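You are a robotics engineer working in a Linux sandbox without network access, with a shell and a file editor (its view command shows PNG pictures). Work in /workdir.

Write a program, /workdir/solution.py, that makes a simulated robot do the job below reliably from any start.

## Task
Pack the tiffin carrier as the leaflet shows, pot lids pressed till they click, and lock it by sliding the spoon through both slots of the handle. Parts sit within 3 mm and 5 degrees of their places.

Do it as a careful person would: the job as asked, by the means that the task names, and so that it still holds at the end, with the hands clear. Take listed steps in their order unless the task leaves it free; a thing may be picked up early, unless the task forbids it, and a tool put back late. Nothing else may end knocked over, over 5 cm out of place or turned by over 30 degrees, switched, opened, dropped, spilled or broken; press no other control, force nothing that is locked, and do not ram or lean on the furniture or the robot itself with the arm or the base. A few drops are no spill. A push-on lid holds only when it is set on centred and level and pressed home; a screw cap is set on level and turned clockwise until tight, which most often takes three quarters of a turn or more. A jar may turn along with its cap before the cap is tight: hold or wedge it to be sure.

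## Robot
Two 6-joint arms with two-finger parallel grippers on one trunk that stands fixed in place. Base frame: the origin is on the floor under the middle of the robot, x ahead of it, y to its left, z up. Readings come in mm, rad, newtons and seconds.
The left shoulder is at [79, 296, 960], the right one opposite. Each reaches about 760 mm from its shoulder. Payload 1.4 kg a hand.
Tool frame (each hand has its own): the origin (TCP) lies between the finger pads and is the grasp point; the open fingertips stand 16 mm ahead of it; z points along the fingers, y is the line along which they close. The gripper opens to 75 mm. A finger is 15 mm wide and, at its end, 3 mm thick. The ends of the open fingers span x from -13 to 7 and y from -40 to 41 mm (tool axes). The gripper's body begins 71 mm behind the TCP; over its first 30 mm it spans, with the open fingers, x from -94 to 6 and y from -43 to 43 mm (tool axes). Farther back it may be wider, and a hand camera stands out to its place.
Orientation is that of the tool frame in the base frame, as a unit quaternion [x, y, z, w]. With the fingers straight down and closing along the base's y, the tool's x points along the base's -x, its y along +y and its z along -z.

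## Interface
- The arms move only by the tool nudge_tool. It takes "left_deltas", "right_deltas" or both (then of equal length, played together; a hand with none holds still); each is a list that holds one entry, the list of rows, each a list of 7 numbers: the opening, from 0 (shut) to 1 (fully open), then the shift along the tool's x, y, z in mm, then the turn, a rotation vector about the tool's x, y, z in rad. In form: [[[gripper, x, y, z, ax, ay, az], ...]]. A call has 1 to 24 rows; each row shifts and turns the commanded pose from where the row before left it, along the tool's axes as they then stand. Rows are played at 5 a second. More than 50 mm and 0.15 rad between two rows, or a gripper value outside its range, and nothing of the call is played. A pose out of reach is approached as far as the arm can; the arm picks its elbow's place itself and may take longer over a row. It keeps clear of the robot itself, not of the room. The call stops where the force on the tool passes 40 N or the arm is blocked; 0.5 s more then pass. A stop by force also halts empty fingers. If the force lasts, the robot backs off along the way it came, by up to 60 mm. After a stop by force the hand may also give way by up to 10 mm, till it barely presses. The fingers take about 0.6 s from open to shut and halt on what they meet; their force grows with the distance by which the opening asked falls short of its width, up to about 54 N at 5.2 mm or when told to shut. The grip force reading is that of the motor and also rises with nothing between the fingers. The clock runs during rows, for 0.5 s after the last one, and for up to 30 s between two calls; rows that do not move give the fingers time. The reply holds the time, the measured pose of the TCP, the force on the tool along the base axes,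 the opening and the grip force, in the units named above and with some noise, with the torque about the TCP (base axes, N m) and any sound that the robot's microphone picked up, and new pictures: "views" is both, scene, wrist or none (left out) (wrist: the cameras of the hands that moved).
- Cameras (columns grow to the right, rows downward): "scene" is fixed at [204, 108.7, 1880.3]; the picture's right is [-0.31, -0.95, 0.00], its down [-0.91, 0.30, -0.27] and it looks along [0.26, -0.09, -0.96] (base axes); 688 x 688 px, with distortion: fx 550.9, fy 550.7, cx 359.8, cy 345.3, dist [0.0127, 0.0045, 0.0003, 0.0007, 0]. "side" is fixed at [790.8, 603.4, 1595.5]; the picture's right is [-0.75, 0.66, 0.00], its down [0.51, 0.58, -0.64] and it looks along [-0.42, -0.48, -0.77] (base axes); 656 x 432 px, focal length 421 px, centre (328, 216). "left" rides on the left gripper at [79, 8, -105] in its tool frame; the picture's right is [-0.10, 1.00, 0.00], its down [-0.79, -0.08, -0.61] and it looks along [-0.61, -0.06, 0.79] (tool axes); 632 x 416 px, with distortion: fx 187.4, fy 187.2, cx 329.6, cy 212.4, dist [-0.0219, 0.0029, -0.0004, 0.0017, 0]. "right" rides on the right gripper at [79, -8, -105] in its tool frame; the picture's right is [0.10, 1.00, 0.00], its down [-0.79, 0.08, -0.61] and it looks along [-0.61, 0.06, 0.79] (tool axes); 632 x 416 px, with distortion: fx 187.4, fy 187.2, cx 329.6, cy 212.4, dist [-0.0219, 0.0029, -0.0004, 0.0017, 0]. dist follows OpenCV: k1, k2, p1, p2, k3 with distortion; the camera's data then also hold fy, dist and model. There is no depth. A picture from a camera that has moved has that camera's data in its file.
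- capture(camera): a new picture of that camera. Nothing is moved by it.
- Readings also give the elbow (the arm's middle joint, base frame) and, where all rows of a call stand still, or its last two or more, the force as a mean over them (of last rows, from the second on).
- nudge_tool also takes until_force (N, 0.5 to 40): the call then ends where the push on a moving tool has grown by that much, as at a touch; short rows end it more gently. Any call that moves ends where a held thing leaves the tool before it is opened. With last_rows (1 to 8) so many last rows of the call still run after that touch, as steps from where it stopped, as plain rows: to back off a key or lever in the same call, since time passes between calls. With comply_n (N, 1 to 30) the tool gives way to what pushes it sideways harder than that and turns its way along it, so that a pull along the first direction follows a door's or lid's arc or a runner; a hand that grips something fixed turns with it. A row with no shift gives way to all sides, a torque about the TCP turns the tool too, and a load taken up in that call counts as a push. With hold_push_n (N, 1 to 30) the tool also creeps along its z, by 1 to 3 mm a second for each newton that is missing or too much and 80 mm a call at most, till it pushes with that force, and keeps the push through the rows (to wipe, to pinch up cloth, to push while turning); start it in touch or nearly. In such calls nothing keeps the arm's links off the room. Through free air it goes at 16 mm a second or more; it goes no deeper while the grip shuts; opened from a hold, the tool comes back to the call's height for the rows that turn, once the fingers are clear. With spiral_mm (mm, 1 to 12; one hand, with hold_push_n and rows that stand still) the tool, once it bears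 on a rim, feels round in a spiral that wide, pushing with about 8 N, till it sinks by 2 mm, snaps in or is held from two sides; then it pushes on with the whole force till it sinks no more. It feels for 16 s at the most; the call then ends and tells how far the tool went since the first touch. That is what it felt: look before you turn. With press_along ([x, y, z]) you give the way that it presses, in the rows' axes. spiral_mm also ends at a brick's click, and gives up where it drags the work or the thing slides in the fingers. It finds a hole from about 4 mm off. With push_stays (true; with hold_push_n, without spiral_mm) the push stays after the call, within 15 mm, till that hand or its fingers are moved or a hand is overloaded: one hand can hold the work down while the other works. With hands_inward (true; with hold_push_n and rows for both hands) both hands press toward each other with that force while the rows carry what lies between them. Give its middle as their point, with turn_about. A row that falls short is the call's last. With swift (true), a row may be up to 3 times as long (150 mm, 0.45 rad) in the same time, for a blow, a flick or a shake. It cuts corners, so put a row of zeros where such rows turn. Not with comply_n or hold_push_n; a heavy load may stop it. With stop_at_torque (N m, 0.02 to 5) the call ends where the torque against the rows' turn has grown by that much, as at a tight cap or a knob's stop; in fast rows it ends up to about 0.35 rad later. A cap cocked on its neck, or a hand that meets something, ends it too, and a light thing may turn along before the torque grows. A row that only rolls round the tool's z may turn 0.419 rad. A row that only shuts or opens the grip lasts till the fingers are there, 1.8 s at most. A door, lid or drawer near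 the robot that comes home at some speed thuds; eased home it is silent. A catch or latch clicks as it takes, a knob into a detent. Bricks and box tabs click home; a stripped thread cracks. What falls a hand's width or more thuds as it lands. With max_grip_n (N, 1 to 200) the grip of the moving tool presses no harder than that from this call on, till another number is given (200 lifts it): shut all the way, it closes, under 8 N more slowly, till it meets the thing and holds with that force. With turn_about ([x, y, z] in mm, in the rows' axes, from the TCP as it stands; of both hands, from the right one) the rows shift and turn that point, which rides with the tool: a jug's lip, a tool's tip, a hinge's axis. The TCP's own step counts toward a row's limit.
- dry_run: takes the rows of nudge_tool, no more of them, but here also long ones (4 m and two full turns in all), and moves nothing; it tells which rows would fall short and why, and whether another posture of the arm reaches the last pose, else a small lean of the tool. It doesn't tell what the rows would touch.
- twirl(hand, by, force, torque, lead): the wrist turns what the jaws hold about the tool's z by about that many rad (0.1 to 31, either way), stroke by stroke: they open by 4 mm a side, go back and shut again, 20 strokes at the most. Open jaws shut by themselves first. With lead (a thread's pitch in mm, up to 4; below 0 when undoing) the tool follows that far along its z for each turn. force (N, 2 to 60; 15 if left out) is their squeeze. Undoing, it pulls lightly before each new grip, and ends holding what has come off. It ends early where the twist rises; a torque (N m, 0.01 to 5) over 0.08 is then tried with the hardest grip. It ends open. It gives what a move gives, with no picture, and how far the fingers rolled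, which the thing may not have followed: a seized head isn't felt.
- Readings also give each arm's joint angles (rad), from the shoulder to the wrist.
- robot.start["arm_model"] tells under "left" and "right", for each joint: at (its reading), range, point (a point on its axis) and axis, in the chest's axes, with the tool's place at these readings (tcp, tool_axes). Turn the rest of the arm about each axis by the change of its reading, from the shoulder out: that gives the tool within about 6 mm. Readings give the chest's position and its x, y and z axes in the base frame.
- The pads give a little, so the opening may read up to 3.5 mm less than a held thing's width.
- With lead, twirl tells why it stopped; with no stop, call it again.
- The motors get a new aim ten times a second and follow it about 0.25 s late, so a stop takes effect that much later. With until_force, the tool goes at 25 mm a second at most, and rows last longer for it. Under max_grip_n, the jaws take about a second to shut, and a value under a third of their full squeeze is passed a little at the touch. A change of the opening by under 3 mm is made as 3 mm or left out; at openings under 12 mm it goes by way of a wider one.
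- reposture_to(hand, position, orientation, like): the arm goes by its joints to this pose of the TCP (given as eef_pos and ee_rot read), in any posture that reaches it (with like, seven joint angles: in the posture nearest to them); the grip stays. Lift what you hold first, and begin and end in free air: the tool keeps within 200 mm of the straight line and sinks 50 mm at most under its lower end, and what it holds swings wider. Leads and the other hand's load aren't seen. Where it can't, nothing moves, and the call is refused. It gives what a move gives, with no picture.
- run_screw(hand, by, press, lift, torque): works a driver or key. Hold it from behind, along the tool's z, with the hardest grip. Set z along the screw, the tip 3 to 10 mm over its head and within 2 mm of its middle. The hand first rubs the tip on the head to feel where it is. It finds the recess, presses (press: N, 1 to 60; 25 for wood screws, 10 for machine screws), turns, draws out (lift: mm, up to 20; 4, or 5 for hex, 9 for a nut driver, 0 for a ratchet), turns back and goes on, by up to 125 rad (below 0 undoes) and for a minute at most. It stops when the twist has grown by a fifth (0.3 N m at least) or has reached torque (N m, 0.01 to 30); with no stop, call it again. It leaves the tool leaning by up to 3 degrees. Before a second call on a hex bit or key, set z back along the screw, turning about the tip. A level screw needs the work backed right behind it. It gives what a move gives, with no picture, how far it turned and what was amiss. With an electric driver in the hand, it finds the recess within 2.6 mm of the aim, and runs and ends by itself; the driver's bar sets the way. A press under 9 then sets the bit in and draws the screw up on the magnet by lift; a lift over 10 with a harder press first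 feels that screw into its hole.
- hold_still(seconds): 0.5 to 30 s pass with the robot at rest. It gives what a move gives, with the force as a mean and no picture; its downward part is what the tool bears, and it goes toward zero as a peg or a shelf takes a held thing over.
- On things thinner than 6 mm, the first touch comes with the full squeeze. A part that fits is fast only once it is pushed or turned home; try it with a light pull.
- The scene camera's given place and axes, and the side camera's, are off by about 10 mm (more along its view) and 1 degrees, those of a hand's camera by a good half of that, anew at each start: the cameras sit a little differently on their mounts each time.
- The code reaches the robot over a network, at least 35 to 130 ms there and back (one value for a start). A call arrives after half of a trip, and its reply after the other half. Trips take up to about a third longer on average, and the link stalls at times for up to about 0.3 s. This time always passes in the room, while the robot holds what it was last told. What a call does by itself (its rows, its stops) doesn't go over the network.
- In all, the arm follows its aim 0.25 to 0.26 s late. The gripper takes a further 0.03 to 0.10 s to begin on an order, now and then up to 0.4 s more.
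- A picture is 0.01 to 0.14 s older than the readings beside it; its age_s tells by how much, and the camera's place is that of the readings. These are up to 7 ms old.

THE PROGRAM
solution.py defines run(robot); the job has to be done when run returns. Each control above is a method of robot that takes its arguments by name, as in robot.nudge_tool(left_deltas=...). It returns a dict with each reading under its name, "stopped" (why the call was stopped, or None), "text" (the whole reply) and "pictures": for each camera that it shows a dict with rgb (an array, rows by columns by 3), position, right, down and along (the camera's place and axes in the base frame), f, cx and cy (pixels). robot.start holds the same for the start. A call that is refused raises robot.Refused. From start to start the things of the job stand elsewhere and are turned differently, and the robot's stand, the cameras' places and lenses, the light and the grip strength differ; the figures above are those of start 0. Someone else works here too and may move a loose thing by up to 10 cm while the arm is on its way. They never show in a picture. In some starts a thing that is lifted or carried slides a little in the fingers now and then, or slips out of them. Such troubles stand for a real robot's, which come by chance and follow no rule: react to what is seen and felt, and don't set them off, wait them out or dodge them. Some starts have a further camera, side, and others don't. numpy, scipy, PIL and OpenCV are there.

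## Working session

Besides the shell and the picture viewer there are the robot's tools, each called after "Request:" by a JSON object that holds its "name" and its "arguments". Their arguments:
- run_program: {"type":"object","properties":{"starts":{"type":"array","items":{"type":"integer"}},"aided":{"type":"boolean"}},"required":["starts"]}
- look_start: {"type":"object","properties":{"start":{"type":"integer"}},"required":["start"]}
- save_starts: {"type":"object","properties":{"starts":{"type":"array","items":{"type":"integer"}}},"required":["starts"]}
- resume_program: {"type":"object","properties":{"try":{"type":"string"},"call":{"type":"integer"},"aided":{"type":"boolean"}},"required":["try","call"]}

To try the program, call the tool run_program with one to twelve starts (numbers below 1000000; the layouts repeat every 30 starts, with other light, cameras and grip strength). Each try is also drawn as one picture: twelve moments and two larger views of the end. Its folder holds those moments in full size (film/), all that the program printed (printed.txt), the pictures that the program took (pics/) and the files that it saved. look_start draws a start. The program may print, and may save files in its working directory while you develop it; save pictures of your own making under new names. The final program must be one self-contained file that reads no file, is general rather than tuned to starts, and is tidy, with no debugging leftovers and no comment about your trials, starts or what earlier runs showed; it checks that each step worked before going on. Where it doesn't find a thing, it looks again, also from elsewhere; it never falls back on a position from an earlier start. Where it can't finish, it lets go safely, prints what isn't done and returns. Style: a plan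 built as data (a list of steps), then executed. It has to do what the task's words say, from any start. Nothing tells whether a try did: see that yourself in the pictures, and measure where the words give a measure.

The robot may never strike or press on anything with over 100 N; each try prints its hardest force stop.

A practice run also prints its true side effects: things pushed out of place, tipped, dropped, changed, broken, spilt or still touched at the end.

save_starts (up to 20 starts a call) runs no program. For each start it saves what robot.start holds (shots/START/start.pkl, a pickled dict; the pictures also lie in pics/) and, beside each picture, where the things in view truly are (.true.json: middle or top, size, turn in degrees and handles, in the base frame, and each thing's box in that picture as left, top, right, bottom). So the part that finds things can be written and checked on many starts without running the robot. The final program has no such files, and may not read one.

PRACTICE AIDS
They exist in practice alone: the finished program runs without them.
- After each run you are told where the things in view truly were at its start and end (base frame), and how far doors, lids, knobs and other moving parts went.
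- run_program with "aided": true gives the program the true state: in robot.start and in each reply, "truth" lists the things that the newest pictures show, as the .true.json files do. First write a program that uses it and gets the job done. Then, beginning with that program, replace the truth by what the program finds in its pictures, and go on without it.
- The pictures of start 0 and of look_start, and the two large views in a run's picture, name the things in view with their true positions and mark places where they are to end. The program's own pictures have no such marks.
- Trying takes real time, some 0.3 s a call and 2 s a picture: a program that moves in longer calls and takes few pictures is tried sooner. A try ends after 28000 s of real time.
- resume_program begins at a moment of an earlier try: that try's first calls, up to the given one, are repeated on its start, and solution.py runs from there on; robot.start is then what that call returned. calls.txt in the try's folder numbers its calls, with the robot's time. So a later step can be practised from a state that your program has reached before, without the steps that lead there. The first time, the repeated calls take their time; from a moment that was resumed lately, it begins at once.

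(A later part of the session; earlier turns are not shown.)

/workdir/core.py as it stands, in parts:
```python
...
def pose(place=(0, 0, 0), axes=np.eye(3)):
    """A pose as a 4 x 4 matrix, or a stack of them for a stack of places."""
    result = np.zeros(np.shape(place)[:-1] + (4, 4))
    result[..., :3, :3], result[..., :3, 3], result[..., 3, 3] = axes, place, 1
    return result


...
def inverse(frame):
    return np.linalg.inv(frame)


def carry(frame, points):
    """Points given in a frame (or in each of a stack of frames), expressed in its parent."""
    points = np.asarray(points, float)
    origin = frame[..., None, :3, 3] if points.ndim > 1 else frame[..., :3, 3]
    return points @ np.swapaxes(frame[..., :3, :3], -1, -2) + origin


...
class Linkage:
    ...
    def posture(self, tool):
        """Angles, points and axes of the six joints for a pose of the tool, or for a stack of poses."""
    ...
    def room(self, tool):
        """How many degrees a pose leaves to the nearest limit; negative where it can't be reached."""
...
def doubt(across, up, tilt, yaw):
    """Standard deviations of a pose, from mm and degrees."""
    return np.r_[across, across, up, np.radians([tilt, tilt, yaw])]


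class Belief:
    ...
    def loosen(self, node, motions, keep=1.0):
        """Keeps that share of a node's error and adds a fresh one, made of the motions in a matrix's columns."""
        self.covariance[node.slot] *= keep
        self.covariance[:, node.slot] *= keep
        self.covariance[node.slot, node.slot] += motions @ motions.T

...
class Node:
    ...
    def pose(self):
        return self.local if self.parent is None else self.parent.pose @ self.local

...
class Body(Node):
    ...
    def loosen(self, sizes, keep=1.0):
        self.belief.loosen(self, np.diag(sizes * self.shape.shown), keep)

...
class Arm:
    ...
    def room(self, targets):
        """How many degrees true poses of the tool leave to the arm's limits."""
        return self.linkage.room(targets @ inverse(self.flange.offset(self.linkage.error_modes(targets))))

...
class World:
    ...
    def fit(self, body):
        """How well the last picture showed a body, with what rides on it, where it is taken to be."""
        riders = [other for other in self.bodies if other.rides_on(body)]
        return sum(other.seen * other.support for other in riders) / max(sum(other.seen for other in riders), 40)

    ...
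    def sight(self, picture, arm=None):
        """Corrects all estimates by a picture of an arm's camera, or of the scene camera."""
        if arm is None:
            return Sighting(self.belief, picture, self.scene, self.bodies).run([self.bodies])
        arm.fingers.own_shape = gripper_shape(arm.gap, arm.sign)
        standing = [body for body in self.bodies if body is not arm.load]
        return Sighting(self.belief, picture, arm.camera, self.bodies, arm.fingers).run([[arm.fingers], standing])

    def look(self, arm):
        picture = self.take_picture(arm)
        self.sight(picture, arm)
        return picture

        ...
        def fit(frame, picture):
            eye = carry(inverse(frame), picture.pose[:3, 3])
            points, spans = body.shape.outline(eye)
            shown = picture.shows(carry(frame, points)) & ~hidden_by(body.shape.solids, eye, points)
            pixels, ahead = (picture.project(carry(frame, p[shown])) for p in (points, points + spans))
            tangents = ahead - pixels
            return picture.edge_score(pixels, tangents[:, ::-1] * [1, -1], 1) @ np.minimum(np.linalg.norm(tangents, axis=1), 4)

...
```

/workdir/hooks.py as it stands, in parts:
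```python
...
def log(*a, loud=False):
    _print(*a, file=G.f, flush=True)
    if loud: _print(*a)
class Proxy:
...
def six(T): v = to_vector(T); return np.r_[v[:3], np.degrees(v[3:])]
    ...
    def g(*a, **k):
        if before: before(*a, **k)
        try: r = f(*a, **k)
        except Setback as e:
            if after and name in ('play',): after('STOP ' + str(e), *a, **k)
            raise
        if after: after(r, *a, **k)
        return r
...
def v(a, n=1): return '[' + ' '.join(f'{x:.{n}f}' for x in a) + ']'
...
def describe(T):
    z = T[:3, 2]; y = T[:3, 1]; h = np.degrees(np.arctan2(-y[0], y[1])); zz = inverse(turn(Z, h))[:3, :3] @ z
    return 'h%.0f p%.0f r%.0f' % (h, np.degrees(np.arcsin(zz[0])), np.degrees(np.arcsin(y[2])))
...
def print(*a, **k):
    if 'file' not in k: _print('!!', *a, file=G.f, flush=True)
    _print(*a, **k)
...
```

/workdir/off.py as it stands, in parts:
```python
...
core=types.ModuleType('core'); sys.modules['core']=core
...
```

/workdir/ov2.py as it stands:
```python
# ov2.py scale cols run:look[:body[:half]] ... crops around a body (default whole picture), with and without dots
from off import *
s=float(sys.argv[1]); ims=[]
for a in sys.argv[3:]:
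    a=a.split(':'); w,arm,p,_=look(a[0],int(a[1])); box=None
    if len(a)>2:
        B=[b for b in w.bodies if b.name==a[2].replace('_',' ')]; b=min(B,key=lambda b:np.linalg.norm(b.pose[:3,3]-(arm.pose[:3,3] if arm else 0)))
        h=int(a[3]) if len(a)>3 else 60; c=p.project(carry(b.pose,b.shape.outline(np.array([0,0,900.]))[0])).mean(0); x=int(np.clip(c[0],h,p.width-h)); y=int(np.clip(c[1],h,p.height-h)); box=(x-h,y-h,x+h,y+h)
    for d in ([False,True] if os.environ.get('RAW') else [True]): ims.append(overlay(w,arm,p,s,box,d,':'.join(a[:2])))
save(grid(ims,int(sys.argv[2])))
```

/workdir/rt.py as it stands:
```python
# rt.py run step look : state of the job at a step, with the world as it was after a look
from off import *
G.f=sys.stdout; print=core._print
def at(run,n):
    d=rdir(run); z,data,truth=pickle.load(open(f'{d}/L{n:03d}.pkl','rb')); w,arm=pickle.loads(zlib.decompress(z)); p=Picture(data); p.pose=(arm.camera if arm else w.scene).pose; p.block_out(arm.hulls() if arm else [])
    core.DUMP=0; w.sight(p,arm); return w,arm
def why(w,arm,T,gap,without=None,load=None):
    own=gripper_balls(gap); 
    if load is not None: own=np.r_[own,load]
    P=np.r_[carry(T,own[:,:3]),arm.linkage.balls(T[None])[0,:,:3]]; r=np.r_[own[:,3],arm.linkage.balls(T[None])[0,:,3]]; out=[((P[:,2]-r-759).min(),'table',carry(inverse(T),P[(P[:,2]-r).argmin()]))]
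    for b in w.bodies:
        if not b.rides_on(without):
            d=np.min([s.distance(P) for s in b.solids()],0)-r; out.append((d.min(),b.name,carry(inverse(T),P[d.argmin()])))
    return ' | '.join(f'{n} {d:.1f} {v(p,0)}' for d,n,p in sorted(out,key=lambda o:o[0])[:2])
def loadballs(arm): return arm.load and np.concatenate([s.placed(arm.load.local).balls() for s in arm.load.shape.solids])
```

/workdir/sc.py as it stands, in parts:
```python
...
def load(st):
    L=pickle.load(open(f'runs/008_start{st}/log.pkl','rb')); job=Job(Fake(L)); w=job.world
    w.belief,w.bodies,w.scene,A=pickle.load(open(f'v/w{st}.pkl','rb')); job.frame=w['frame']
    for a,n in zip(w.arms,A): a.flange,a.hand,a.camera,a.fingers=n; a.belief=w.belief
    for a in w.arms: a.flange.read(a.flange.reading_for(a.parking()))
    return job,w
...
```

```bash
cd /workdir; export OMP_NUM_THREADS=1; cat > tt.py <<'EOF'
# tt.py run names from to : truth of things over the looks
import sys,pickle,glob,numpy as np
d=sorted(glob.glob(f'runs/{sys.argv[1]}*'))[0]; last=None
for n in range(int(sys.argv[3]),int(sys.argv[4])+1):
    try: t=pickle.load(open(f'{d}/L{n:03d}.pkl','rb'))[2]
    except OSError: continue
    s=' | '.join('%s %d %d %d y%d t%d'%(x['name'][:6],*x['centre'],x['yaw'],x['tilt']) for x in t or () if any(k in x['name'] for k in sys.argv[2].split(',')))
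    if s!=last: print(n,s)
    last=s
EOF
python3 tt.py 029_start60 green 76 112; python3 lg.py 029_start60 6 8 | grep -B12 -A8 '^!!' | cut -c1-200
```

```text
76 green  494 80 842 y-106 t1
80 green  586 183 842 y-149 t1
96 green  703 241 842 y-159 t1
STEP 6 pot lid call 152
WAY pot lid left cost 12.7 drop 0 from [426.6 -63.3 759.1] pick h-50 p35 r0 put h-87 p35 r0 grip [-5.9  0.  21.1]
c153 l13 [423.4 -59.2 836.6] lag [-0.6 -0.5 0.1] 0.1 F [-2 3 0] g43.1
c154 l1 [423.9 -59.2 836.1] lag [-1.1 -0.5 0.6] 0.1 F [-0 1 0] g57.1
LOOK 41 c155 l h[0.1 1.0 -0.2] fg0.43
LOOK 42 c155 l h[0 0 0] fg0.43
LOOK 43 c155 l h[0 0 0] fg0.43
LOOK 44 c155 l h[0 0 0] fg0.43
!! pot lid: the pot lid is not where it was
c156 l21 [141.2 502.6 1009.0] lag [1.2 1.0 0.5] 0.3 F [-1 -2 -2] g57.1
locate ['pot lid'] 1
LOOK 45 c157 scene  | pot lid 103 s0.48 d[-0.2 1.4 0 0 0 0]
c158 r14 [287.0 -104.5 1009.6] lag [0.8 -0.7 0] 0.1 F [-2 -2 -1] g43.1
LOOK 46 c159 r h[1.2 -0.8 0.1] fg0.60  | pot lid 95 s0.61 d[0.1 0 0 0 0 0]
c160 r14 [141.9 -503.9 1008.4] lag [0.3 -1.0 0.9] 0.3 F [-3 2 -2] g43.1
WAY pot lid left cost 4.7 drop 0 from [391.8 -16.6 759. ] pick h-130 p5 r-0 put h63 p5 r-0 grip [-2.4  0.  20.5]
c162 l27 [394.3 -13.9 836.0] lag [-0.8 -0.5 -0.7] 0.3 F [-0 1 -0] g57.1
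```

```bash
cd /workdir; cat sl.py | head -30; cat > tl.py <<'EOF'
import sys,re,glob
for d in sorted(sum([glob.glob(f'runs/{a}*') for a in sys.argv[1:]],[])):
    out=[]; k=None; mx={}
    try: L=open(d+'/log.txt').readlines()
    except OSError: continue
    for l in L:
        m=re.match(r'STEP (\d+) (.*) call',l)
        if m: k=m.group(1)+m.group(2)[:7]
        m=re.match(r'\s+c(\d+) .*T\[.* t(\d+)\]',l)
        if m and 'laddoo' not in k and 'orange' not in k and 'white' not in k and 'roll' not in k and not k.startswith('9'): mx[k]=max(mx.get(k,0),int(m.group(2)))
    print(d[5:],{a:b for a,b in mx.items() if b>5},[l.strip()[3:40] for l in L if 'left the tool' in l and l.startswith('!!')])
EOF
python3 tl.py 024 025 026 027 028 029
```

```text
import re,glob,numpy as np
for f in sorted(glob.glob('runs/02*/log.txt')):
    prev=None; name=''
    for l in open(f):
        if l.startswith('STEP'): name=l.split(' call')[0]
        m=re.match(r'\s+c(\d+) .*? \[(.*?)\] lag .* g([\d.]+)/\d+ T\[(\S+) (\S+) (\S+) y(\S+) t(\S+)\]',l)
        if m:
            P=np.array(m.group(2).split(),float); T=np.array(m.groups()[3:],float); cur=(P,T)
            if prev is not None:
                d=(T[:3]-P)-(prev[1][:3]-prev[0]); far=np.linalg.norm(P-prev[0])
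                if (abs(T[4]-prev[1][4])>=4 and 'laddoo' not in name) or (far<70 and np.abs(d).max()>3.5): print(f[5:-8],name,'c'+m.group(1),'far%.0f'%far,d.round(0),'tilt',prev[1][4],T[4],'yaw%.0f'%(T[3]-prev[1][3]),re.search(r'F \[.*?\]',l).group(0),m.group(3))
            prev=cur
        elif re.match(r'\s+c(\d+) ',l): prev=None
024_start0 {'8carrier': 21} []
024_start13 {'8carrier': 17} ['divider: the right arm was stopped: s']
024_start2 {} []
024_start22 {'3pot': 8} []
024_start3 {'8carrier': 20} []
024_start9 {'3pot': 7} []
025_start13 {'0handle': 98} ['the right arm was stopped: stopped in', 'the right arm was stopped: stopped in']
025_start2 {} []
025_start22 {} []
026_start30 {} []
026_start31 {'11divider': 7} ['roll: the right arm was stopped: stop', 'roll: the right arm was stopped: stop', 'roll: the right arm was stopped: stop']
026_start32 {} []
026_start33 {} ['roll: the right arm was stopped: stop', 'roll: the right arm was stopped: stop', 'roll: the right arm was stopped: stop', 'roll: the right arm was stopped: stop']
026_start34 {} []
026_start35 {} ['roll: the right arm was stopped: stop', 'roll: the right arm was stopped: stop']
026_start37 {} ['roll: the right arm was stopped: stop', 'roll: the right arm was stopped: stop', 'roll: the right arm was stopped: stop']
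026_start39 {} []
026_start43 {'10green t': 7} ['roll: the right arm was stopped: stop']
026_start52 {} ['pot: the right arm was stopped: stopp']
028_start32 {} ['divider: the right arm was stopped: s']
028_start33 {} []
028_start34 {} []
028_start38 {} []
028_start46 {} []
028_start55 {} []
028_start59 {} []
029_start55 {} []
029_start60 {'11divider': 90} ['divider: the left arm was stopped: st']
029_start61 {} []
029_start63 {} ['handle: the left arm was stopped: sto']
029_start65 {} []
029_start68 {} []
029_start73 {} []
029_start78 {'4pot': 8} ['orange laddoo: the right arm was stop']
029_start82 {'22spoon': 12} []
029_start89 {} []
```

```bash
cd /workdir; python3 lg.py 029_start68 13 14 | cut -c1-230 | head -64; python3 tt.py 029_start68 green 76 125
```

```text
STEP 13 orange laddoo call 309
WAY orange laddoo right cost 20.8 drop 24 from [ 588.5 -248.5  758.9] pick h30 p40 r-10 put h-0 p40 r-11 grip [-6.6  1.8 27.3]
c310 r12 [575.1 -242.8 844.3] lag [0 1.1 -4.0] 0.4 F [-1 -1 1] g41.4
c311 r1 [575.3 -244.2 843.6] lag [-0.2 2.5 -3.3] 0 F [-1 -0 1] g49.3
LOOK 84 c312 r h[-0.2 -0.5 -0.4] fg0.57  | orange laddoo 135 s0.31 d[0.4 0.2 0 0 0 0]
c313 r1 [575.7 -242.6 841.2] lag [0.4 1.7 -3.3] 0.4 F [-2 0 1] g49.3
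LOOK 85 c314 r h[0 -0.3 0] fg0.56  | orange laddoo 136 s0.30 d[0.3 0.3 0 0 0 0]
LOOK 86 c314 r h[0 -0.1 0] fg0.56  | orange laddoo 136 s0.29 d[0.1 -0.1 0 0 0 0]
c315 r2 [578.8 -245.3 814.0] lag [0.2 0.4 -3.4] 0.2 F [-2 0 1] g49.3
c316 r3 [582.9 -249.6 786.4] lag [-0.5 0.8 -3.6] 0.5 F [0 1 1] g49.3
c317 r2 [583.0 -249.5 786.3] lag [-0.6 0.7 -3.5] 0.2 F [-1 0 1] g35.6
c318 r4 [582.0 -249.1 838.4] lag [0.7 0.5 -0.5] 0.4 F [0 0 -1] g36.5 T[587 -266 828 y0 t0]
LOOK 87 c319 r h[-0.1 1.2 0.3] fg0.57  | orange laddoo 90 s0.55 d[-0.3 0 -0.6 0 0 0]
c320 r17 [527.1 37.5 911.2] lag [0.5 -0.3 -1.8] 0.4 F [-3 -3 -1] g36.5 T[531 16 902 y-30 t1]
LOOK 88 c321 r h[-0.4 -0.6 -0.2] fg0.58  | orange laddoo 90 s0.54 d[-0.1 0 -0.1 0 0 0]
c322 r3 [526.2 34.1 879.2] lag [1.7 2.3 0.4] 0.3 F [1 2 1] g36.5 T[529 14 869 y-30 t1]
c323 r1 [528.4 36.4 883.7] lag [0.4 1.3 -2.9] 0.3 F [-3 -3 -2] g36.5 T[531 17 874 y-30 t1]
c324 r1 [528.5 35.9 882.4] lag [-0.3 1.5 -3.4] 0.6 F [2 3 0] g36.5 T[531 17 872 y-30 t1]
c325 r1 [527.3 36.6 881.5] lag [0.1 0.7 -3.3] 0.2 F [-2 -2 -0] g36.5 T[530 17 872 y-30 t1]
LOOK 89 c326 r h[0.2 0.3 -0.1] fg0.58  | orange laddoo 87 s0.37 d[-0.1 0 0 0 0 0]
c327 r1 [527.9 35.0 870] lag [0.2 0.7 -3.0] 0.2 F [0 2 0] g36.5 T[530 16 860 y-30 t1]
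c328 r1 [527.8 34.4 869.3] lag [0.3 1.3 -2.3] 0.3 F [1 2 1] g41.6
c329 r3 [528.3 38.5 896.3] lag [-0.4 2.7 -0.9] 0.2 F [-5 -5 -2] g41.6
LOOK 90 c330 r h[-0.2 -0.5 0.1] fg0.57  | frame 908 s0.30 d[-0.6 1.1 0 0 0 0.1] | orange laddoo 48 s0.62 d[-0.5 1.2 0 0 0 0]
MISFIT orange laddoo [1.6 0 0] [-0.8 1.3 0 0 0 0]
FRAME [533.4 69.0 758.6 -0.2 0.2 0.4] | orange laddoo [-0.1 34.9 58.3 -0.9 0.4 69.5] T[532 85 835 y59 t1] | orange laddoo [-1.9 -34.6 59.3 -0.9 -0.2 -0.8] T[530 16 837 y-30 t1]
TRUE orange laddoo [-2.0 -34.0 -5.0] yaw 60 tilt 1 basetilt 1 est [-0.8 1.3 0 0 0 0] goal [0 -35.0 3.4]
STEP 14 white laddoo call 330
WAY white laddoo right cost 18.6 drop 24 from [ 518.2 -317.9  759. ] pick h-20 p40 r5 put h-0 p40 r4 grip [-6.6 -0.9 27.4]
c331 r12 [507.9 -318.9 844.5] lag [2.0 0.4 -4.7] 0.3 F [-2 0 1] g41.6
c332 r1 [507.4 -319.5 844.3] lag [2.5 1.0 -4.5] 0.1 F [1 -0 1] g48.6
LOOK 91 c333 r h[-0.2 0.5 0] fg0.35  | white laddoo 135 s0.61 d[0.3 -0.3 0 0 0 0]
c334 r1 [508.5 -321.5 842.2] lag [2.6 1.2 -4.0] 0.1 F [-2 -0 1] g48.6
LOOK 92 c335 r h[-0.1 0.2 0] fg0.33  | white laddoo 137 s0.59 d[0 -0.3 0 0 0 0]
c336 r2 [511.9 -318.0 815.8] lag [0.4 -0.3 -5.3] 0.3 F [0 -1 1] g48.6
c337 r3 [512.6 -317.0 784.9] lag [0.1 -0.1 -3.3] 0.2 F [0 -1 1] g48.6
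c338 r2 [512.8 -317.6 784.2] lag [-0.1 0.5 -2.6] 0.3 F [0 1 1] g36.3
c339 r4 [512.0 -316.5 836.4] lag [1.0 -1.2 -0.8] 0.2 F [0 -0 -2] g36.3 T[518 -338 828 y-1 t1]
LOOK 93 c340 r h[0.2 -0.9 0.3] fg0.45  | white laddoo 81 s0.41 d[-0.1 0.1 0 0 0 0]
c341 r18 [562.1 69.2 905.5] lag [1.4 -0.7 0.6] 0.3 F [-4 -3 -1] g36.3 T[561 47 888 y19 t3]
LOOK 94 c342 r h[0.5 -0.5 -0.5] fg0.59  | frame 939 s0.22 d[4.0 2.7 0 0 0.1 0.6]
LOOK 95 c342 r h[0.2 -0.2 0.1] fg0.59
LOOK 96 c342 r h[0.1 0 0.1] fg0.59  | frame 904 s0.14 d[18.4 3.2 0.3 0 -0.4 1.0]
LOOK 97 c342 r h[0 0 0] fg0.59
!! white laddoo: the frame is not where it was
c343 r19 [515.6 -318.4 840.5] lag [-0.7 1.3 -1.4] 0.3 F [1 -1 0] g36.3 T[522 -340 833 y-11 t1]
c344 r1 [515.4 -318.9 827.0] lag [-0.6 1.0 -1.8] 0.4 F [1 -0 2] g36.3 T[522 -340 820 y-11 t1]
c345 r2 [513.2 -316.7 813.1] lag [0.7 -0.3 -2.3] 0.3 F [0 0 0] g36.3 T[520 -338 806 y-11 t1]
c346 r2 [513.3 -316.9 800] lag [0.8 -0.1 -3.7] 0.3 F [-2 0 -0] g36.3 T[520 -338 793 y-11 t1]
c347 r2 [513.5 -318.1 784.3] lag [0.2 1.5 -3.1] 0.6 F [0 1 0] g36.3 T[521 -338 777 y-11 t1]
c348 r1 [513.5 -317.3 784.1] lag [0.2 0.7 -3.0] 0.3 F [0 0 2] g41.4
c349 r3 [512.5 -320 813.6] lag [0 1.4 -2.8] 0.5 F [1 -1 -2] g41.4
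c350 r11 [143.9 -504.6 1009.4] lag [-2.3 1.6 -3.3] 0.3 F [-0 2 -1] g41.4
locate ['white laddoo'] 1
LOOK 98 c351 scene  | frame 312 s0.37 d[-22.8 -5.7 0.1 -0.3 0.2 -1.4] | white laddoo 58 s0.53 d[-1.8 0.9 0 0 0 0]
c352 l12 [326.8 170.9 1009.7] lag [1.7 -1.3 1.9] 0.5 F [-1 1 -3] g16.3
LOOK 99 c353 l h[-0.6 -0.2 -0.2] fg0.58  | white laddoo 40 s0.34 d[0 0.1 0 0 0 0]
c354 l12 [142.6 501.7 1005.4] lag [-0.7 2.4 5.7] 0.2 F [-0 -1 -1] g16.3
c355 r9 [358.4 -316.2 1007.1] lag [0.4 4.9 -1.3] 0.8 F [-2 0 -1] g41.4
LOOK 100 c356 r h[0.1 0.1 -0.3] fg0.50  | white laddoo 53 s0.44 d[-0.1 0.4 0 0 0 0]
c357 r9 [140.3 -499.9 1008.9] lag [0.9 -1.5 -2.3] 0.2 F [1 -2 1] g41.4
WAY white laddoo right cost 20.1 drop 29 from [ 519.1 -319.6  759. ] pick h-0 p40 r5 put h-0 p40 r4 grip [-6.6 -0.9 27.4]
c358 r10 [514.0 -323.2 843.4] lag [-1.2 -1.5 -4.4] 0.6 F [-3 1 1] g41.4
c359 r1 [513.7 -323.1 843.6] lag [-0.9 -1.5 -4.5] 0.4 F [-2 1 0] g49.5
76 green  532 50 842 y-90 t1
107 green  512 4 842 y-64 t1
```

```bash
cd /workdir; python3 lg.py 029_start68 14 14 360-400 | cut -c1-230 | tail -n +4| head -34; RAW=1 python3 ov2.py 1.3 2 029_start68:94 029_start68:104
```

```text
WAY white laddoo right cost 20.1 drop 29 from [ 519.1 -319.6  759. ] pick h-0 p40 r5 put h-0 p40 r4 grip [-6.6 -0.9 27.4]
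c361 r2 [514.1 -323.1 814.8] lag [-1.3 1.3 -2.9] 0.3 F [2 -1 -0] g49.5
c362 r3 [511.4 -320.5 785.4] lag [0 1.3 -2.0] 0.2 F [-3 -0 2] g49.5
c363 r1 [511.2 -320.5 785.6] lag [1.1 1.6 -1.5] 0.2 F [1 -0 0] g49.5
c364 r1 [512.3 -319.9 786.1] lag [0.9 1.2 -1.6] 0.3 F [-1 0 1] g49.5
c365 r2 [512.4 -319.9 786.1] lag [0.8 1.2 -1.6] 0.3 F [-0 -0 -0] g37.0
c366 r4 [512.2 -319.8 839.4] lag [0.9 1.2 0.2] 0.3 F [1 0 -1] g37.0 T[519 -339 830 y-11 t1]
LOOK 102 c367 r h[0.4 -0.7 0.3] fg0.42  | white laddoo 87 s0.44 d[-0.1 -0.1 0.1 0 0 0]
c368 r18 [561.7 67.6 910.3] lag [0.4 3.1 -1.0] 0.2 F [-4 -4 -2] g36.3 T[560 45 887 y-14 t2]
LOOK 103 c369 r h[0 0 0] fg0.59  | white laddoo 87 s0.24 d[0 0 -0.3 0 0 0]
LOOK 104 c369 r h[0.3 -0.1 0.2] fg0.59  | carrier lid 478 s0.24 d[5.2 5.8 0.1 0 0.1 0] | white laddoo 87 s0.27 d[0 0 -0.2 0 0 0]
LOOK 105 c369 r h[0.2 0 0.1] fg0.59  | frame 987 s0.18 d[21.2 -1.0 -0.2 -0.4 0.1 12.2] | white laddoo 87 s0.27 d[0 0 -0.1 0 0 0]
LOOK 106 c369 r h[0.1 0 0.1] fg0.59  | frame 846 s0.13 d[1.2 1.3 -0.1 0 0 0.4]
!! white laddoo: the frame is not where it was
c370 r16 [513.9 -314.4 842.5] lag [0 -0.3 -1.2] 0.3 F [-1 -0 1] g36.3 T[521 -336 833 y-44 t2]
c371 r2 [512.8 -316.0 829.8] lag [1.2 1.9 -2.6] 0.4 F [0 -0 -0] g36.3 T[520 -336 821 y-44 t2]
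c372 r2 [512.8 -314.9 814.8] lag [1.6 0.9 -2.5] 0.4 F [-1 0 0] g36.3 T[520 -336 805 y-44 t2]
c373 r2 [513.2 -316.1 800] lag [1.4 1.1 -1.8] 0.2 F [-0 0 1] g36.3 T[521 -336 791 y-43 t2]
c374 r1 [513.6 -315.7 786.5] lag [0.9 0.1 -1.9] 0.1 F [-0 0 0] g36.3 T[522 -336 777 y-43 t2]
c375 r1 [514.1 -316.8 786.8] lag [0.4 1.2 -2.2] 0.2 F [-1 0 1] g41.4
c376 r3 [513.3 -319.9 815.9] lag [0.5 1.4 -1.2] 0.2 F [1 0 -2] g41.4
c377 r11 [144.5 -503.0 1011.6] lag [-2.6 -0.2 -4.1] 0.5 F [-0 2 -2] g41.4
locate ['white laddoo'] 1
LOOK 107 c378 scene  | frame 265 s0.41 d[-52.3 -36.5 0.1 0 -0.2 13.4] | white laddoo 58 s0.54 d[-0.2 1.5 0 0 0 0]
c379 l13 [316.6 143.9 1012.2] lag [-1.2 0.3 0.9] 0.3 F [-1 2 0] g16.3
LOOK 108 c380 l h[-0.3 -0.1 0.1] fg0.56  | white laddoo 38 s0.40 d[0 0.1 0 0 0 0]
c381 l13 [141.1 503.4 1008.9] lag [-0.2 1.6 2.5] 0.4 F [-0 -2 -1] g16.3
c382 r9 [358.8 -312.5 1004.8] lag [0.4 2.4 1.5] 0.5 F [2 0 1] g41.4
LOOK 109 c383 r h[0.2 0.3 -0.2] fg0.49  | white laddoo 53 s0.49 d[-0.1 0.3 0 0 0 0]
c384 r9 [141.3 -502.4 1007.1] lag [-0.1 -0.8 1.1] 0.3 F [-0 0 -1] g41.4
WAY white laddoo right cost 17.2 drop 24 from [ 520.7 -316.1  759. ] pick h10 p35 r-0 put h26 p34 r-1 grip [-5.7  0.  28. ]
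c385 r11 [514.8 -319.3 843.3] lag [0.4 2.8 -0.9] 0.4 F [1 -0 -0] g41.4
c386 r1 [514.5 -318.9 842.8] lag [0.7 2.3 -0.4] 0.3 F [0 -1 2] g49.5
LOOK 110 c387 r h[-0.5 -0.2 -0.1] fg0.43  | white laddoo 133 s0.60 d[0.2 0.2 0 0 0 0]
```

View /workdir/v/m0.png

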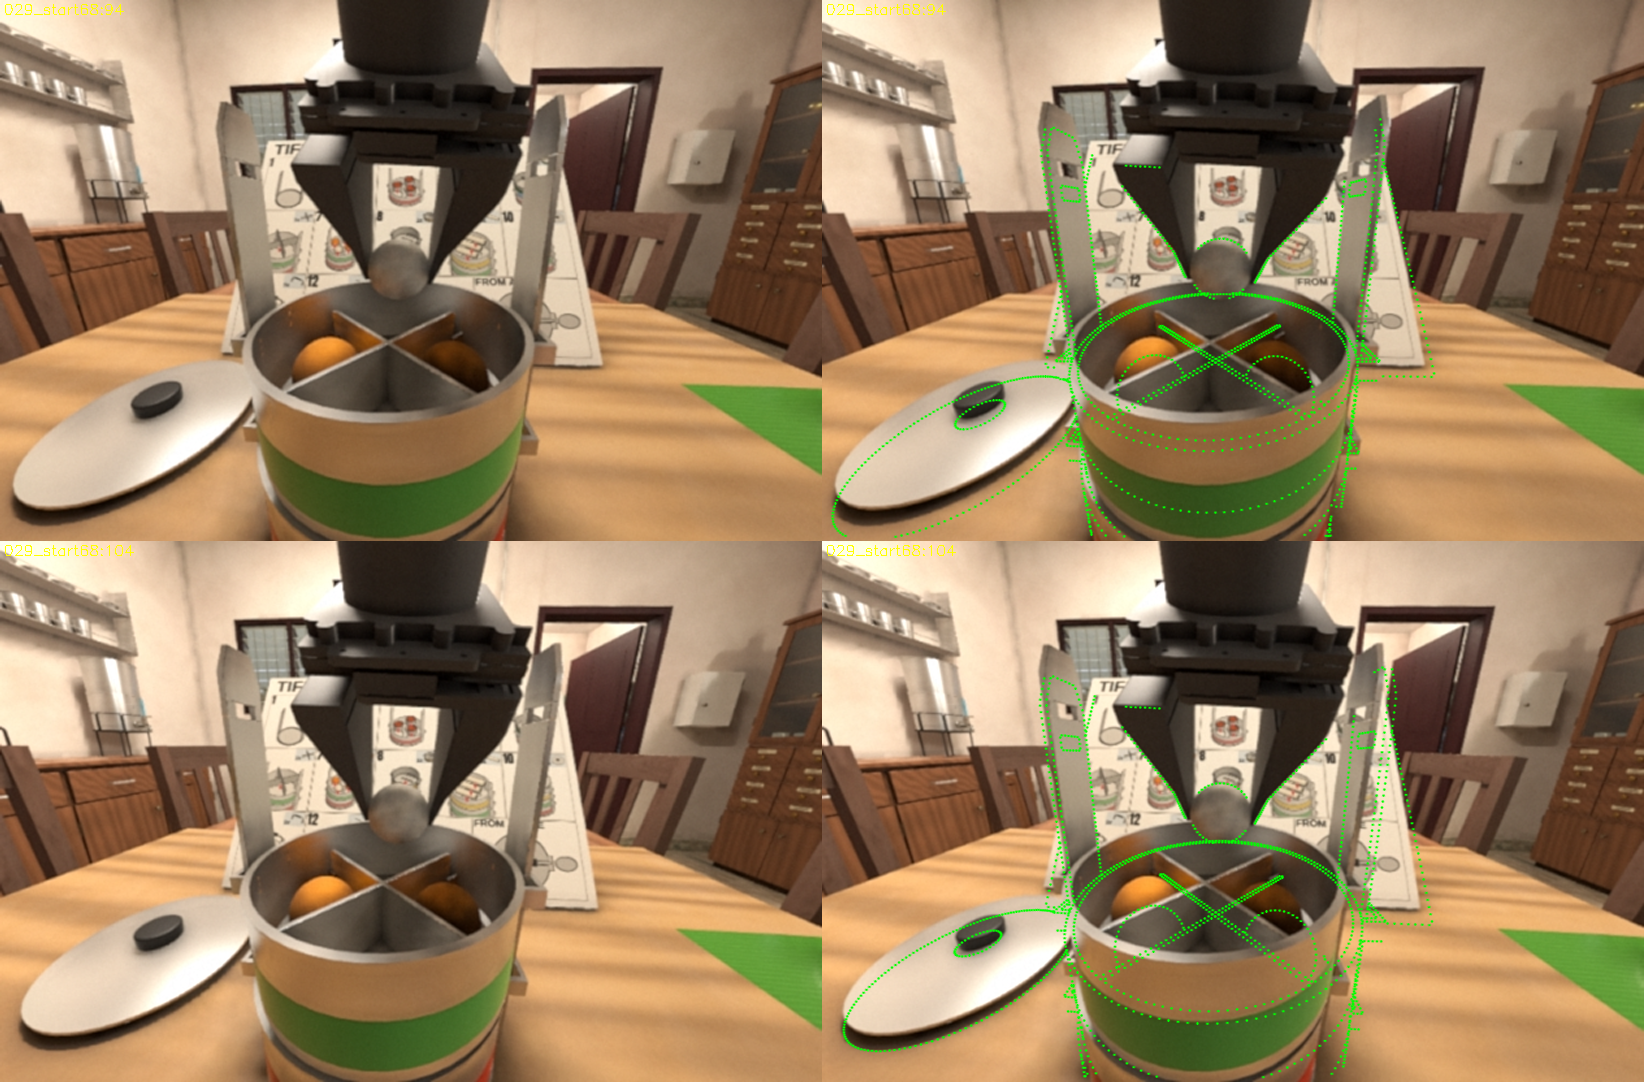

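```bash
cd /workdir; export OMP_NUM_THREADS=1; cat > t1.py <<'EOF'
from rt import *
for n in (80,81,87,88,89,93,94,102,103,112,113,114):
    w,arm,p,tr=look('029_start68',n,False)
    if not arm or not arm.load: continue
    R=arm.flange.reading; c=carry(arm.load.pose,17.3*Z); t=min([t for t in tr if 'laddoo' in t['name']],key=lambda t:np.linalg.norm(t['centre']-c))
    cr=carry(R@arm.load.local,17.3*Z)
    print(n,describe(R),v(R[:3,3],0),'ang',v(np.degrees(arm.linkage.posture(R)[0]),0),'room %.0f'%arm.room(arm.pose[None])[0],'true-read',v(t['centre']-cr),'true-est',v(t['centre']-c),'est-read',v(six(inverse(R)@arm.pose)))
print(np.degrees(arm.linkage.limits))
EOF
python3 t1.py; grep -n "c341\|c368" runs/029_start68/log.txt | cut -c1-300
```

```text
80 h68 p46 r-11 [521 89 931] ang [38 -45 48 41 14 -29] room 21 true-read [4.5 -12.4 -20.6] true-est [-2.7 -18.3 1.9] est-read [9.5 -0.4 22.1 -1.6 6.4 -0.5]
81 h68 p45 r-11 [524 92 900] ang [38 -42 50 37 14 -29] room 23 true-read [5.2 -13.2 -20.2] true-est [-1.2 -18.8 1.3] est-read [8.9 -0.1 21.0 -1.6 6.4 -0.6]
87 h28 p46 r-10 [581 -268 855] ang [2 -57 89 13 12 -26] room 64 true-read [-1.3 -0.3 -18.0] true-est [-1.0 -18.3 -0.4] est-read [3.4 18.7 16.2 -1.2 5.9 -0.6]
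88 h-2 p44 r-5 [522 33 925] ang [43 -41 39 58 -32 33] room 14 true-read [3.1 -16.1 -12.9] true-est [-1.7 -19.5 1.3] est-read [5.6 5.7 13.5 4.0 3.7 -5.2]
89 h-1 p44 r-5 [522 33 895] ang [42 -40 44 53 -31 33] room 18 true-read [2.2 -15.2 -12.3] true-est [-2.8 -17.7 1.2] est-read [4.9 4.8 13.2 4.1 3.6 -5.1]
93 h-20 p45 r9 [512 -339 853] ang [-5 -69 107 7 -4 17] room 72 true-read [-0.6 1.6 -17.3] true-est [0.6 -20.3 -0.5] est-read [19.1 17.9 8.1 3.0 5.0 -2.3]
94 h-1 p44 r11 [557 64 925] ang [39 -37 34 51 -20 37] room 10 true-read [-0.9 -18.5 -27.4] true-est [-5.6 -22.8 -7.6] est-read [10.2 1.6 17.8 4.7 3.8 -4.2]
102 h0 p46 r7 [512 -343 856] ang [-9 -69 106 8 12 -2] room 64 true-read [-0.3 2.9 -16.4] true-est [0.2 -20.1 0.5] est-read [12.9 21.2 13.5 1.3 5.7 -0.7]
103 h-0 p44 r10 [557 63 929] ang [39 -36 32 54 -20 36] room 8 true-read [-4.0 -19.2 -32.2] true-est [-8.2 -23.1 -12.5] est-read [10.2 1.6 17.5 4.7 3.9 -4.2]
112 h26 p40 r2 [535 31 933] ang [36 -45 46 49 -5 9] room 20 true-read [1.6 -12.4 -18.5] true-est [-2.0 -17.2 0.4] est-read [7.0 2.8 18.3 2.5 6.0 -2.5]
113 h26 p41 r3 [536 31 902] ang [35 -45 53 42 -4 9] room 25 true-read [2.0 -12.8 -18.1] true-est [-1.1 -17.7 1.0] est-read [7.4 3.0 18.3 2.5 6.0 -2.5]
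114 h26 p41 r3 [536 31 902] ang [35 -45 53 42 -4 9] room 25 true-read [1.9 -12.9 -18.1] true-est [-1.4 -17.9 0.6] est-read [6.9 3.0 18.0 2.5 6.0 -2.5]
[[-148.   173. ]
 [-178.    28. ]
 [ -11.8  161.3]
 [ -74.2  101.8]
 [ -88.    88. ]
 [-118.   118. ]]
522:   c341 r18 t474.8 r10.0 [562.1 69.2 905.5] lag [1.4 -0.7 0.6] 0.3 F [-4 -3 -1] g36.3/4 T[561 47 888 y19 t3]   
559:   c368 r18 t518.7 r11.3 [561.7 67.6 910.3] lag [0.4 3.1 -1.0] 0.2 F [-4 -4 -2] g36.3/4 T[560 45 887 y-14 t2]   
```

```bash
cd /workdir; export OMP_NUM_THREADS=1; cat > t1.py <<'EOF'
from rt import *
core.DUMP=0
for n in (88,94,103):
    w,arm,p,tr=look('029_start68',n,False); T0=arm.pose
    for k in range(2):
        w.belief.loosen(arm.hand,np.diag(doubt(6,6,1.5,1.5))); w.sight(p,arm)
    print(n,'fit',w.fit(w['frame']),'world shift',v((arm.pose-T0)[:3,3]),'tool',v(six(inverse(T0)@arm.pose)),'joints',v(np.degrees(arm.linkage.posture(arm.pose)[0]-arm.linkage.posture(T0)[0])))
EOF
python3 t1.py; grep -h "LOOK" runs/02[689]*/log.txt | awk '{match($0,/hand\[[^]]*\]/); s=substr($0,RSTART+5,RLENGTH-6); split(s,a," "); m=sqrt(a[1]^2+a[2]^2+a[3]^2); if (m>3) print m, $0}' | sort -rn | cut -c1-130 | head -30
```

```text
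88 fit 0.3627070221537729 world shift [0.2 -0.9 0.5] tool [-0.4 -1.0 -0.2 0.1 -0.1 0.1] joints [-0.0 -0.7 1.3 -0.7 -0.1 0.0]
94 fit 0.3610817260620468 world shift [-5.0 -4.2 -9.7] tool [9.8 -5.0 3.9 0.9 1.2 -0.5] joints [-0.0 0.7 -0.0 0.9 -0.0 0.1]
103 fit 0.34707174474563984 world shift [-5.9 0.0 -13.4] tool [13.1 -0.8 6.5 1.6 1.7 0.2] joints [0.4 1.1 0.0 1.5 -0.5 1.5]
43.6195   LOOK 3 c8 r hand[23.3 36.4 -5.9 0.3 -1.1 -3.9] fg0.59  | yellow tin 457 s0.04 c-1.0 d[0.0 0.1 -0.0 -0.0 -0.0 0.0] | fram
41.7865   LOOK 2 c5 l hand[-40.1 11.7 1.1 2.6 -0.9 1.7] fg0.58  | carrier lid 191 s0.22 c-1.0 d[-0.1 -0.1 0.1 0.2 -0.0 -0.0] | yel
40.9462   LOOK 2 c5 l hand[29.3 27.9 -6.3 -0.2 1.6 0.1] fg0.58  | red tin 1069 s0.22 c-1.0 d[0.1 -0.0 0.0 -0.0 -0.0 -0.0] | yellow
29.153   LOOK 3 c8 r hand[-29.0 -2.9 -0.7 0.2 -1.6 -4.8] fg0.58  | carrier lid 168 s0.19 c1.0 d[0.5 1.3 -3.4 0.6 0.8 -0.0] | yello
27.7418   LOOK 2 c5 l hand[-26.6 -7.4 2.7 -0.0 -1.7 -1.6] fg0.52 
27.606   LOOK 3 c8 r hand[9.4 -25.3 -5.8 -0.9 -0.2 0.5] fg0.51 
27.193   LOOK 2 c5 l hand[6.1 -26.4 -2.3 -1.8 1.2 -0.8] fg0.69 
25.9836   LOOK 3 c9 r hand[-20.9 -10.3 11.5 0.2 0.6 0.3] fg0.61  | frame 1367 s0.35 c-1.0 d[0.1 1.2 -0.0 0.3 0.1 -0.5]
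25.7911   LOOK 3 c8 r hand[-25.5 -0.7 3.8 1.9 5.4 -1.4] fg0.56  | carrier lid 155 s0.16 c0.2 d[0.2 0.4 -0.2 0.0 -0.0 -0.0] | yello
24.399   LOOK 3 c8 r hand[-4.9 23.7 -3.1 -0.4 -1.4 -0.3] fg0.62 
22.6062   LOOK 2 c5 l hand[-22.0 4.8 2.0 -0.1 0.1 -0.8] fg0.64  | carrier lid 184 s0.21 c0.8 d[-0.0 0.8 -4.0 1.6 -1.2 -0.0] | yell
22.5082   LOOK 2 c5 l hand[5.4 -21.5 -3.9 -1.0 -2.8 0.3] fg0.65 
21.9043   LOOK 2 c5 l hand[4.6 -21.0 -4.2 -0.8 -2.6 0.3] fg0.62 
21.0556   LOOK 2 c5 l hand[-7.4 -19.7 -0.7 0.5 -1.4 1.1] fg0.65 
20.539   LOOK 3 c8 r hand[2.4 20.3 -2.0 2.8 2.1 1.5] fg0.56  | green tin 473 s0.06 c-1.0 d[-0.0 0.1 0.0 -0.0 0.0 0.0] | frame 974 
20.1559   LOOK 2 c5 l hand[-6.4 -19.1 -0.7 0.4 -1.4 0.9] fg0.61 
20.1509   LOOK 3 c8 r hand[1.4 20.1 -0.3 1.8 5.3 -1.4] fg0.54 
19.3261   LOOK 2 c5 l hand[-18.9 2.7 -3.0 1.3 -4.1 -0.3] fg0.59 
19.1063   LOOK 2 c5 l hand[-0.0 18.9 -2.8 -0.0 -1.4 -0.2] fg0.66  | divider 127 s0.09 c-1.0 d[-0.0 -0.0 0.0 0.0 -0.0 0.0]
18.2439   LOOK 3 c8 r hand[14.2 -10.4 -4.8 -0.2 1.6 0.7] fg0.51 
17.4645   LOOK 2 c5 l hand[14.2 -6.4 -7.9 1.3 -3.7 -1.3] fg0.56  | frame 417 s0.22 c-1.0 d[0.3 -0.2 0.0 0.0 0.0 -0.2]
16.4961   LOOK 3 c8 r hand[8.6 -13.0 -5.4 0.6 -0.8 1.3] fg0.53 
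16.3077   LOOK 3 c8 r hand[8.8 -12.9 -4.7 0.5 -1.0 1.4] fg0.51 
16.304   LOOK 2 c5 l hand[2.1 15.5 -4.6 2.3 -2.8 1.1] fg0.61 
16.2068   LOOK 2 c5 l hand[5.6 14.1 -5.7 1.4 -2.2 -3.6] fg0.59  | green tin 333 s0.17 c-1.0 d[-0.0 -0.1 -0.0 -0.0 -0.0 -0.0] | fra
16.1347   LOOK 3 c8 r hand[15.0 5.8 -1.3 1.4 1.8 1.0] fg0.54  | frame 509 s0.19 c-1.0 d[0.0 0.1 0.0 -0.0 -0.0 -0.1]
16.1124   LOOK 3 c8 r hand[13.8 7.9 -2.6 -0.7 2.4 1.7] fg0.58 
15.7458   LOOK 3 c8 r hand[-2.2 -15.3 -3.0 -1.8 1.0 7.2] fg0.53 
15.4315   LOOK 3 c8 r hand[-1.7 -15.0 -3.2 -1.9 1.1 7.2] fg0.48 
15.1238   LOOK 3 c9 r hand[8.8 -12.0 -2.7 3.3 1.4 0.4] fg0.66  | frame 1406 s0.39 c-1.0 d[0.6 1.8 -0.1 0.2 -0.3 -0.7]
```

```bash
cd /workdir; cat > t2.py <<'EOF'
import re,glob,numpy as np
for f in sorted(glob.glob('runs/02[689]*/log.txt')):
    base=None; name=''; out=[]
    for l in open(f):
        if l.startswith('STEP'): name=l.split(' call')[0][5:14]
        if l.startswith(' WAY'): base=None
        m=re.match(r'\s+c(\d+) (\w)(\d+) .*? \[(.*?)\] lag .* g([\d.]+)/\d+ T\[(\S+) (\S+) (\S+) y(\S+) t(\S+)\]',l)
        if m:
            P=np.array(m.group(4).split(),float); T=np.array(m.groups()[5:],float); dz=T[2]-P[2]
            if base is None: base=dz
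            d=np.hypot(P[0]-59,P[1]-(296 if m.group(2)=='l' else -296))
            if abs(dz-base)>4.5 and int(m.group(3))>5 and not name.startswith('9'): out.append(f'{name} c{m.group(1)} d{d:.0f} z{P[2]:.0f} {dz-base:.0f}')
    print(f[5:-8],out)
EOF
python3 t2.py
```

```text
026_start30 []
026_start31 []
026_start32 []
026_start33 ['4 pot c122 d577 z873 -7', '18 roll c673 d428 z838 10']
026_start34 []
026_start35 []
026_start37 []
026_start39 []
026_start43 []
026_start52 ['4 pot c93 d470 z891 -12']
028_start32 ['11 divide c251 d353 z910 -117']
028_start33 []
028_start34 []
028_start38 []
028_start46 []
028_start55 []
028_start59 []
029_start55 []
029_start60 ['11 divide c299 d588 z1014 -50', '11 divide c304 d530 z937 -51', '11 divide c305 d550 z854 -33', '11 divide c383 d539 z880 -85']
029_start61 ['3 pot c167 d611 z862 -40']
029_start63 []
029_start65 []
029_start68 ['14 white  c341 d622 z906 -9', '14 white  c368 d620 z910 -14']
029_start73 []
029_start78 []
029_start82 ['1 red tin c21 d402 z990 -6', '4 pot c81 d557 z914 -6', '22 spoon c535 d428 z954 -9', '22 spoon c541 d361 z914 -19', '22 spoon c542 d328 z879 -19', '22 spoon c543 d317 z843 -18', '22 spoon c579 d428 z953 -10']
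029_start89 []
```

```bash
cd /workdir; python3 lg.py 029_start63 14 14 | cut -c1-200 | grep -A16 "^c.* r1[0-9] .*T\[" | tail -17;  python3 lg.py 029_start82 12 12 | cut -c1-200 | grep -A16 "^c.* [rl][12][0-9] .*T\[" | tail -17; grep WAY runs/029_start63/log.txt | grep white;  grep WAY runs/029_start82/log.txt | grep orange
```

```text
c391 r17 [520.8 25.8 911.2] lag [2.0 -0.7 1.9] 0.5 F [-4 -3 -1] g36.6 T[532 28 900 y29 t6]
c392 r4 [570.4 25.7 912.9] lag [2.2 -0.5 0] 0.2 F [-6 -4 -1] g36.6 T[582 27 901 y29 t6]
LOOK 102 c393 r h[0.5 0.7 -0.4] fg0.63  | white laddoo 93 s0.37 d[-0.4 0.4 -1.1 0 0 0]
c394 r1 [572.4 23.7 912.1] lag [1.8 -0.8 0.7] 0.2 F [-5 -5 -1] g36.6 T[584 25 900 y28 t6]
c395 r3 [571.8 21.9 882.7] lag [2.7 0.7 0.2] 0.3 F [2 2 1] g36.6 T[584 23 870 y28 t6]
c396 r1 [573.2 24.1 882.4] lag [1.8 -0.3 0.1] 0.2 F [-4 -3 -0] g36.6 T[586 25 871 y28 t6]
LOOK 103 c397 r h[0 -0.1 -0.2] fg0.60  | white laddoo 93 s0.35 d[0.2 0 -0.3 0 0 0]
c398 r1 [572.3 23.7 877.0] lag [2.2 0 -0.3] 0.4 F [1 0 1] g36.6 T[585 24 865 y28 t6]
c399 r1 [572.7 24.1 876.5] lag [1.8 -0.4 0.2] 0.4 F [-2 -2 -0] g41.7
c400 r3 [573.9 24.1 904.3] lag [1.0 -0.3 2.1] 0.3 F [-1 -1 -1] g41.7
LOOK 104 c401 r h[0.7 -0.1 0.3] fg0.60
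LOOK 105 c401 r h[0.1 0 0] fg0.60
MISFIT white laddoo [0.3 0 0] [-0.3 -0.1 0 0 0 10]
FRAME [544.7 29.7 758.9 -0.1 0.1 -11.6] | orange laddoo [1.1 -34.6 58.1 0.8 -0.7 -0.1] T[544 -4 835 y-12 t1] | white laddoo [35.2 1.4 58.9 0.7 -0.8 9.9] T[590 11 837 y26 t38]
TRUE white laddoo [42.5 -12.4 -5.0] yaw -52 tilt 38 basetilt 1 est [-0.3 -0.1 0 0 0 10] goal [35.0 0 3.4]
c287 r18 [492.7 73.4 910.6] lag [0.8 1.1 1.8] 0.3 F [-4 -3 -1] g36.8 T[481 82 903 y48 t1]
LOOK 72 c288 r h[-0.7 0.1 -0.8] fg0.38  | orange laddoo 93 s0.32 d[-0.1 0 0 0 0 0]
c289 r1 [492.0 73.9 909.9] lag [1.2 1.5 1.4] 0.3 F [-2 -2 -0] g36.8 T[481 82 901 y48 t0]
c290 r3 [492.7 75.8 879.3] lag [1.4 0.5 1.2] 0.3 F [-0 -0 1] g36.8 T[483 84 871 y48 t1]
LOOK 73 c291 r h[0.1 -0.2 0.1] fg0.44  | frame 468 s0.29 d[-0.6 1.2 0 0 0 0.1] | orange laddoo 93 s0.35 d[-0.1 0 -0.1 0 0 0]
c292 r1 [492.3 76.0 868.4] lag [1.4 1.1 1.0] 0.4 F [-0 0 1] g36.8 T[483 84 860 y48 t1]
c293 r1 [493.5 77.4 869.2] lag [0.2 -0.3 0.2] 0.2 F [3 3 -0] g41.6
c294 r3 [489.3 79.3 896.9] lag [0.1 0.1 2.8] 0.5 F [0 -0 -1] g41.6
LOOK 74 c295 r h[0.4 -0.2 0.2] fg0.41
LOOK 75 c295 r h[0.1 0 0] fg0.41
MISFIT orange laddoo [0.4 0 0] [-0.2 -0.4 0 0 0 80.1]
FRAME [494.9 48.5 758.5 -0.2 0.1 -1.4] | divider [-1.0 -1.0 58.2 0.3 -0.3 0] T[481 50 835 y-2 t0] | orange laddoo [-0.4 33.6 58.9 0.2 -0.6 80.2] T[491 92 836 y42 t40]
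TRUE orange laddoo [8.3 42.2 -5.0] yaw -47 tilt 40 basetilt 0 est [-0.2 -0.4 0 0 0 80.1] goal [0 35.0 3.4]
 WAY white laddoo right cost 22.7 drop 29 from [ 566.  -337.2  759.1] pick h-30 p45 r0 put h-1 p46 r0 grip [-7.4  0.  26.8]
 WAY white laddoo right cost 16.7 drop 20 from [ 636.  -336.8  758.9] pick h-10 p35 r5 put h-2 p36 r6 grip [-5.7 -0.9 27.9]
 WAY orange laddoo right cost 16.9 drop 24 from [ 553.3 -271.8  759. ] pick h30 p40 r-10 put h78 p40 r-10 grip [-6.6  1.8 27.3]
 WAY orange laddoo right cost 18.1 drop 24 from [ 482.6 -271.7  759.1] pick h80 p0 r-10 put h129 p0 r-10 grip [ 1.5  2.1 29.1]
```

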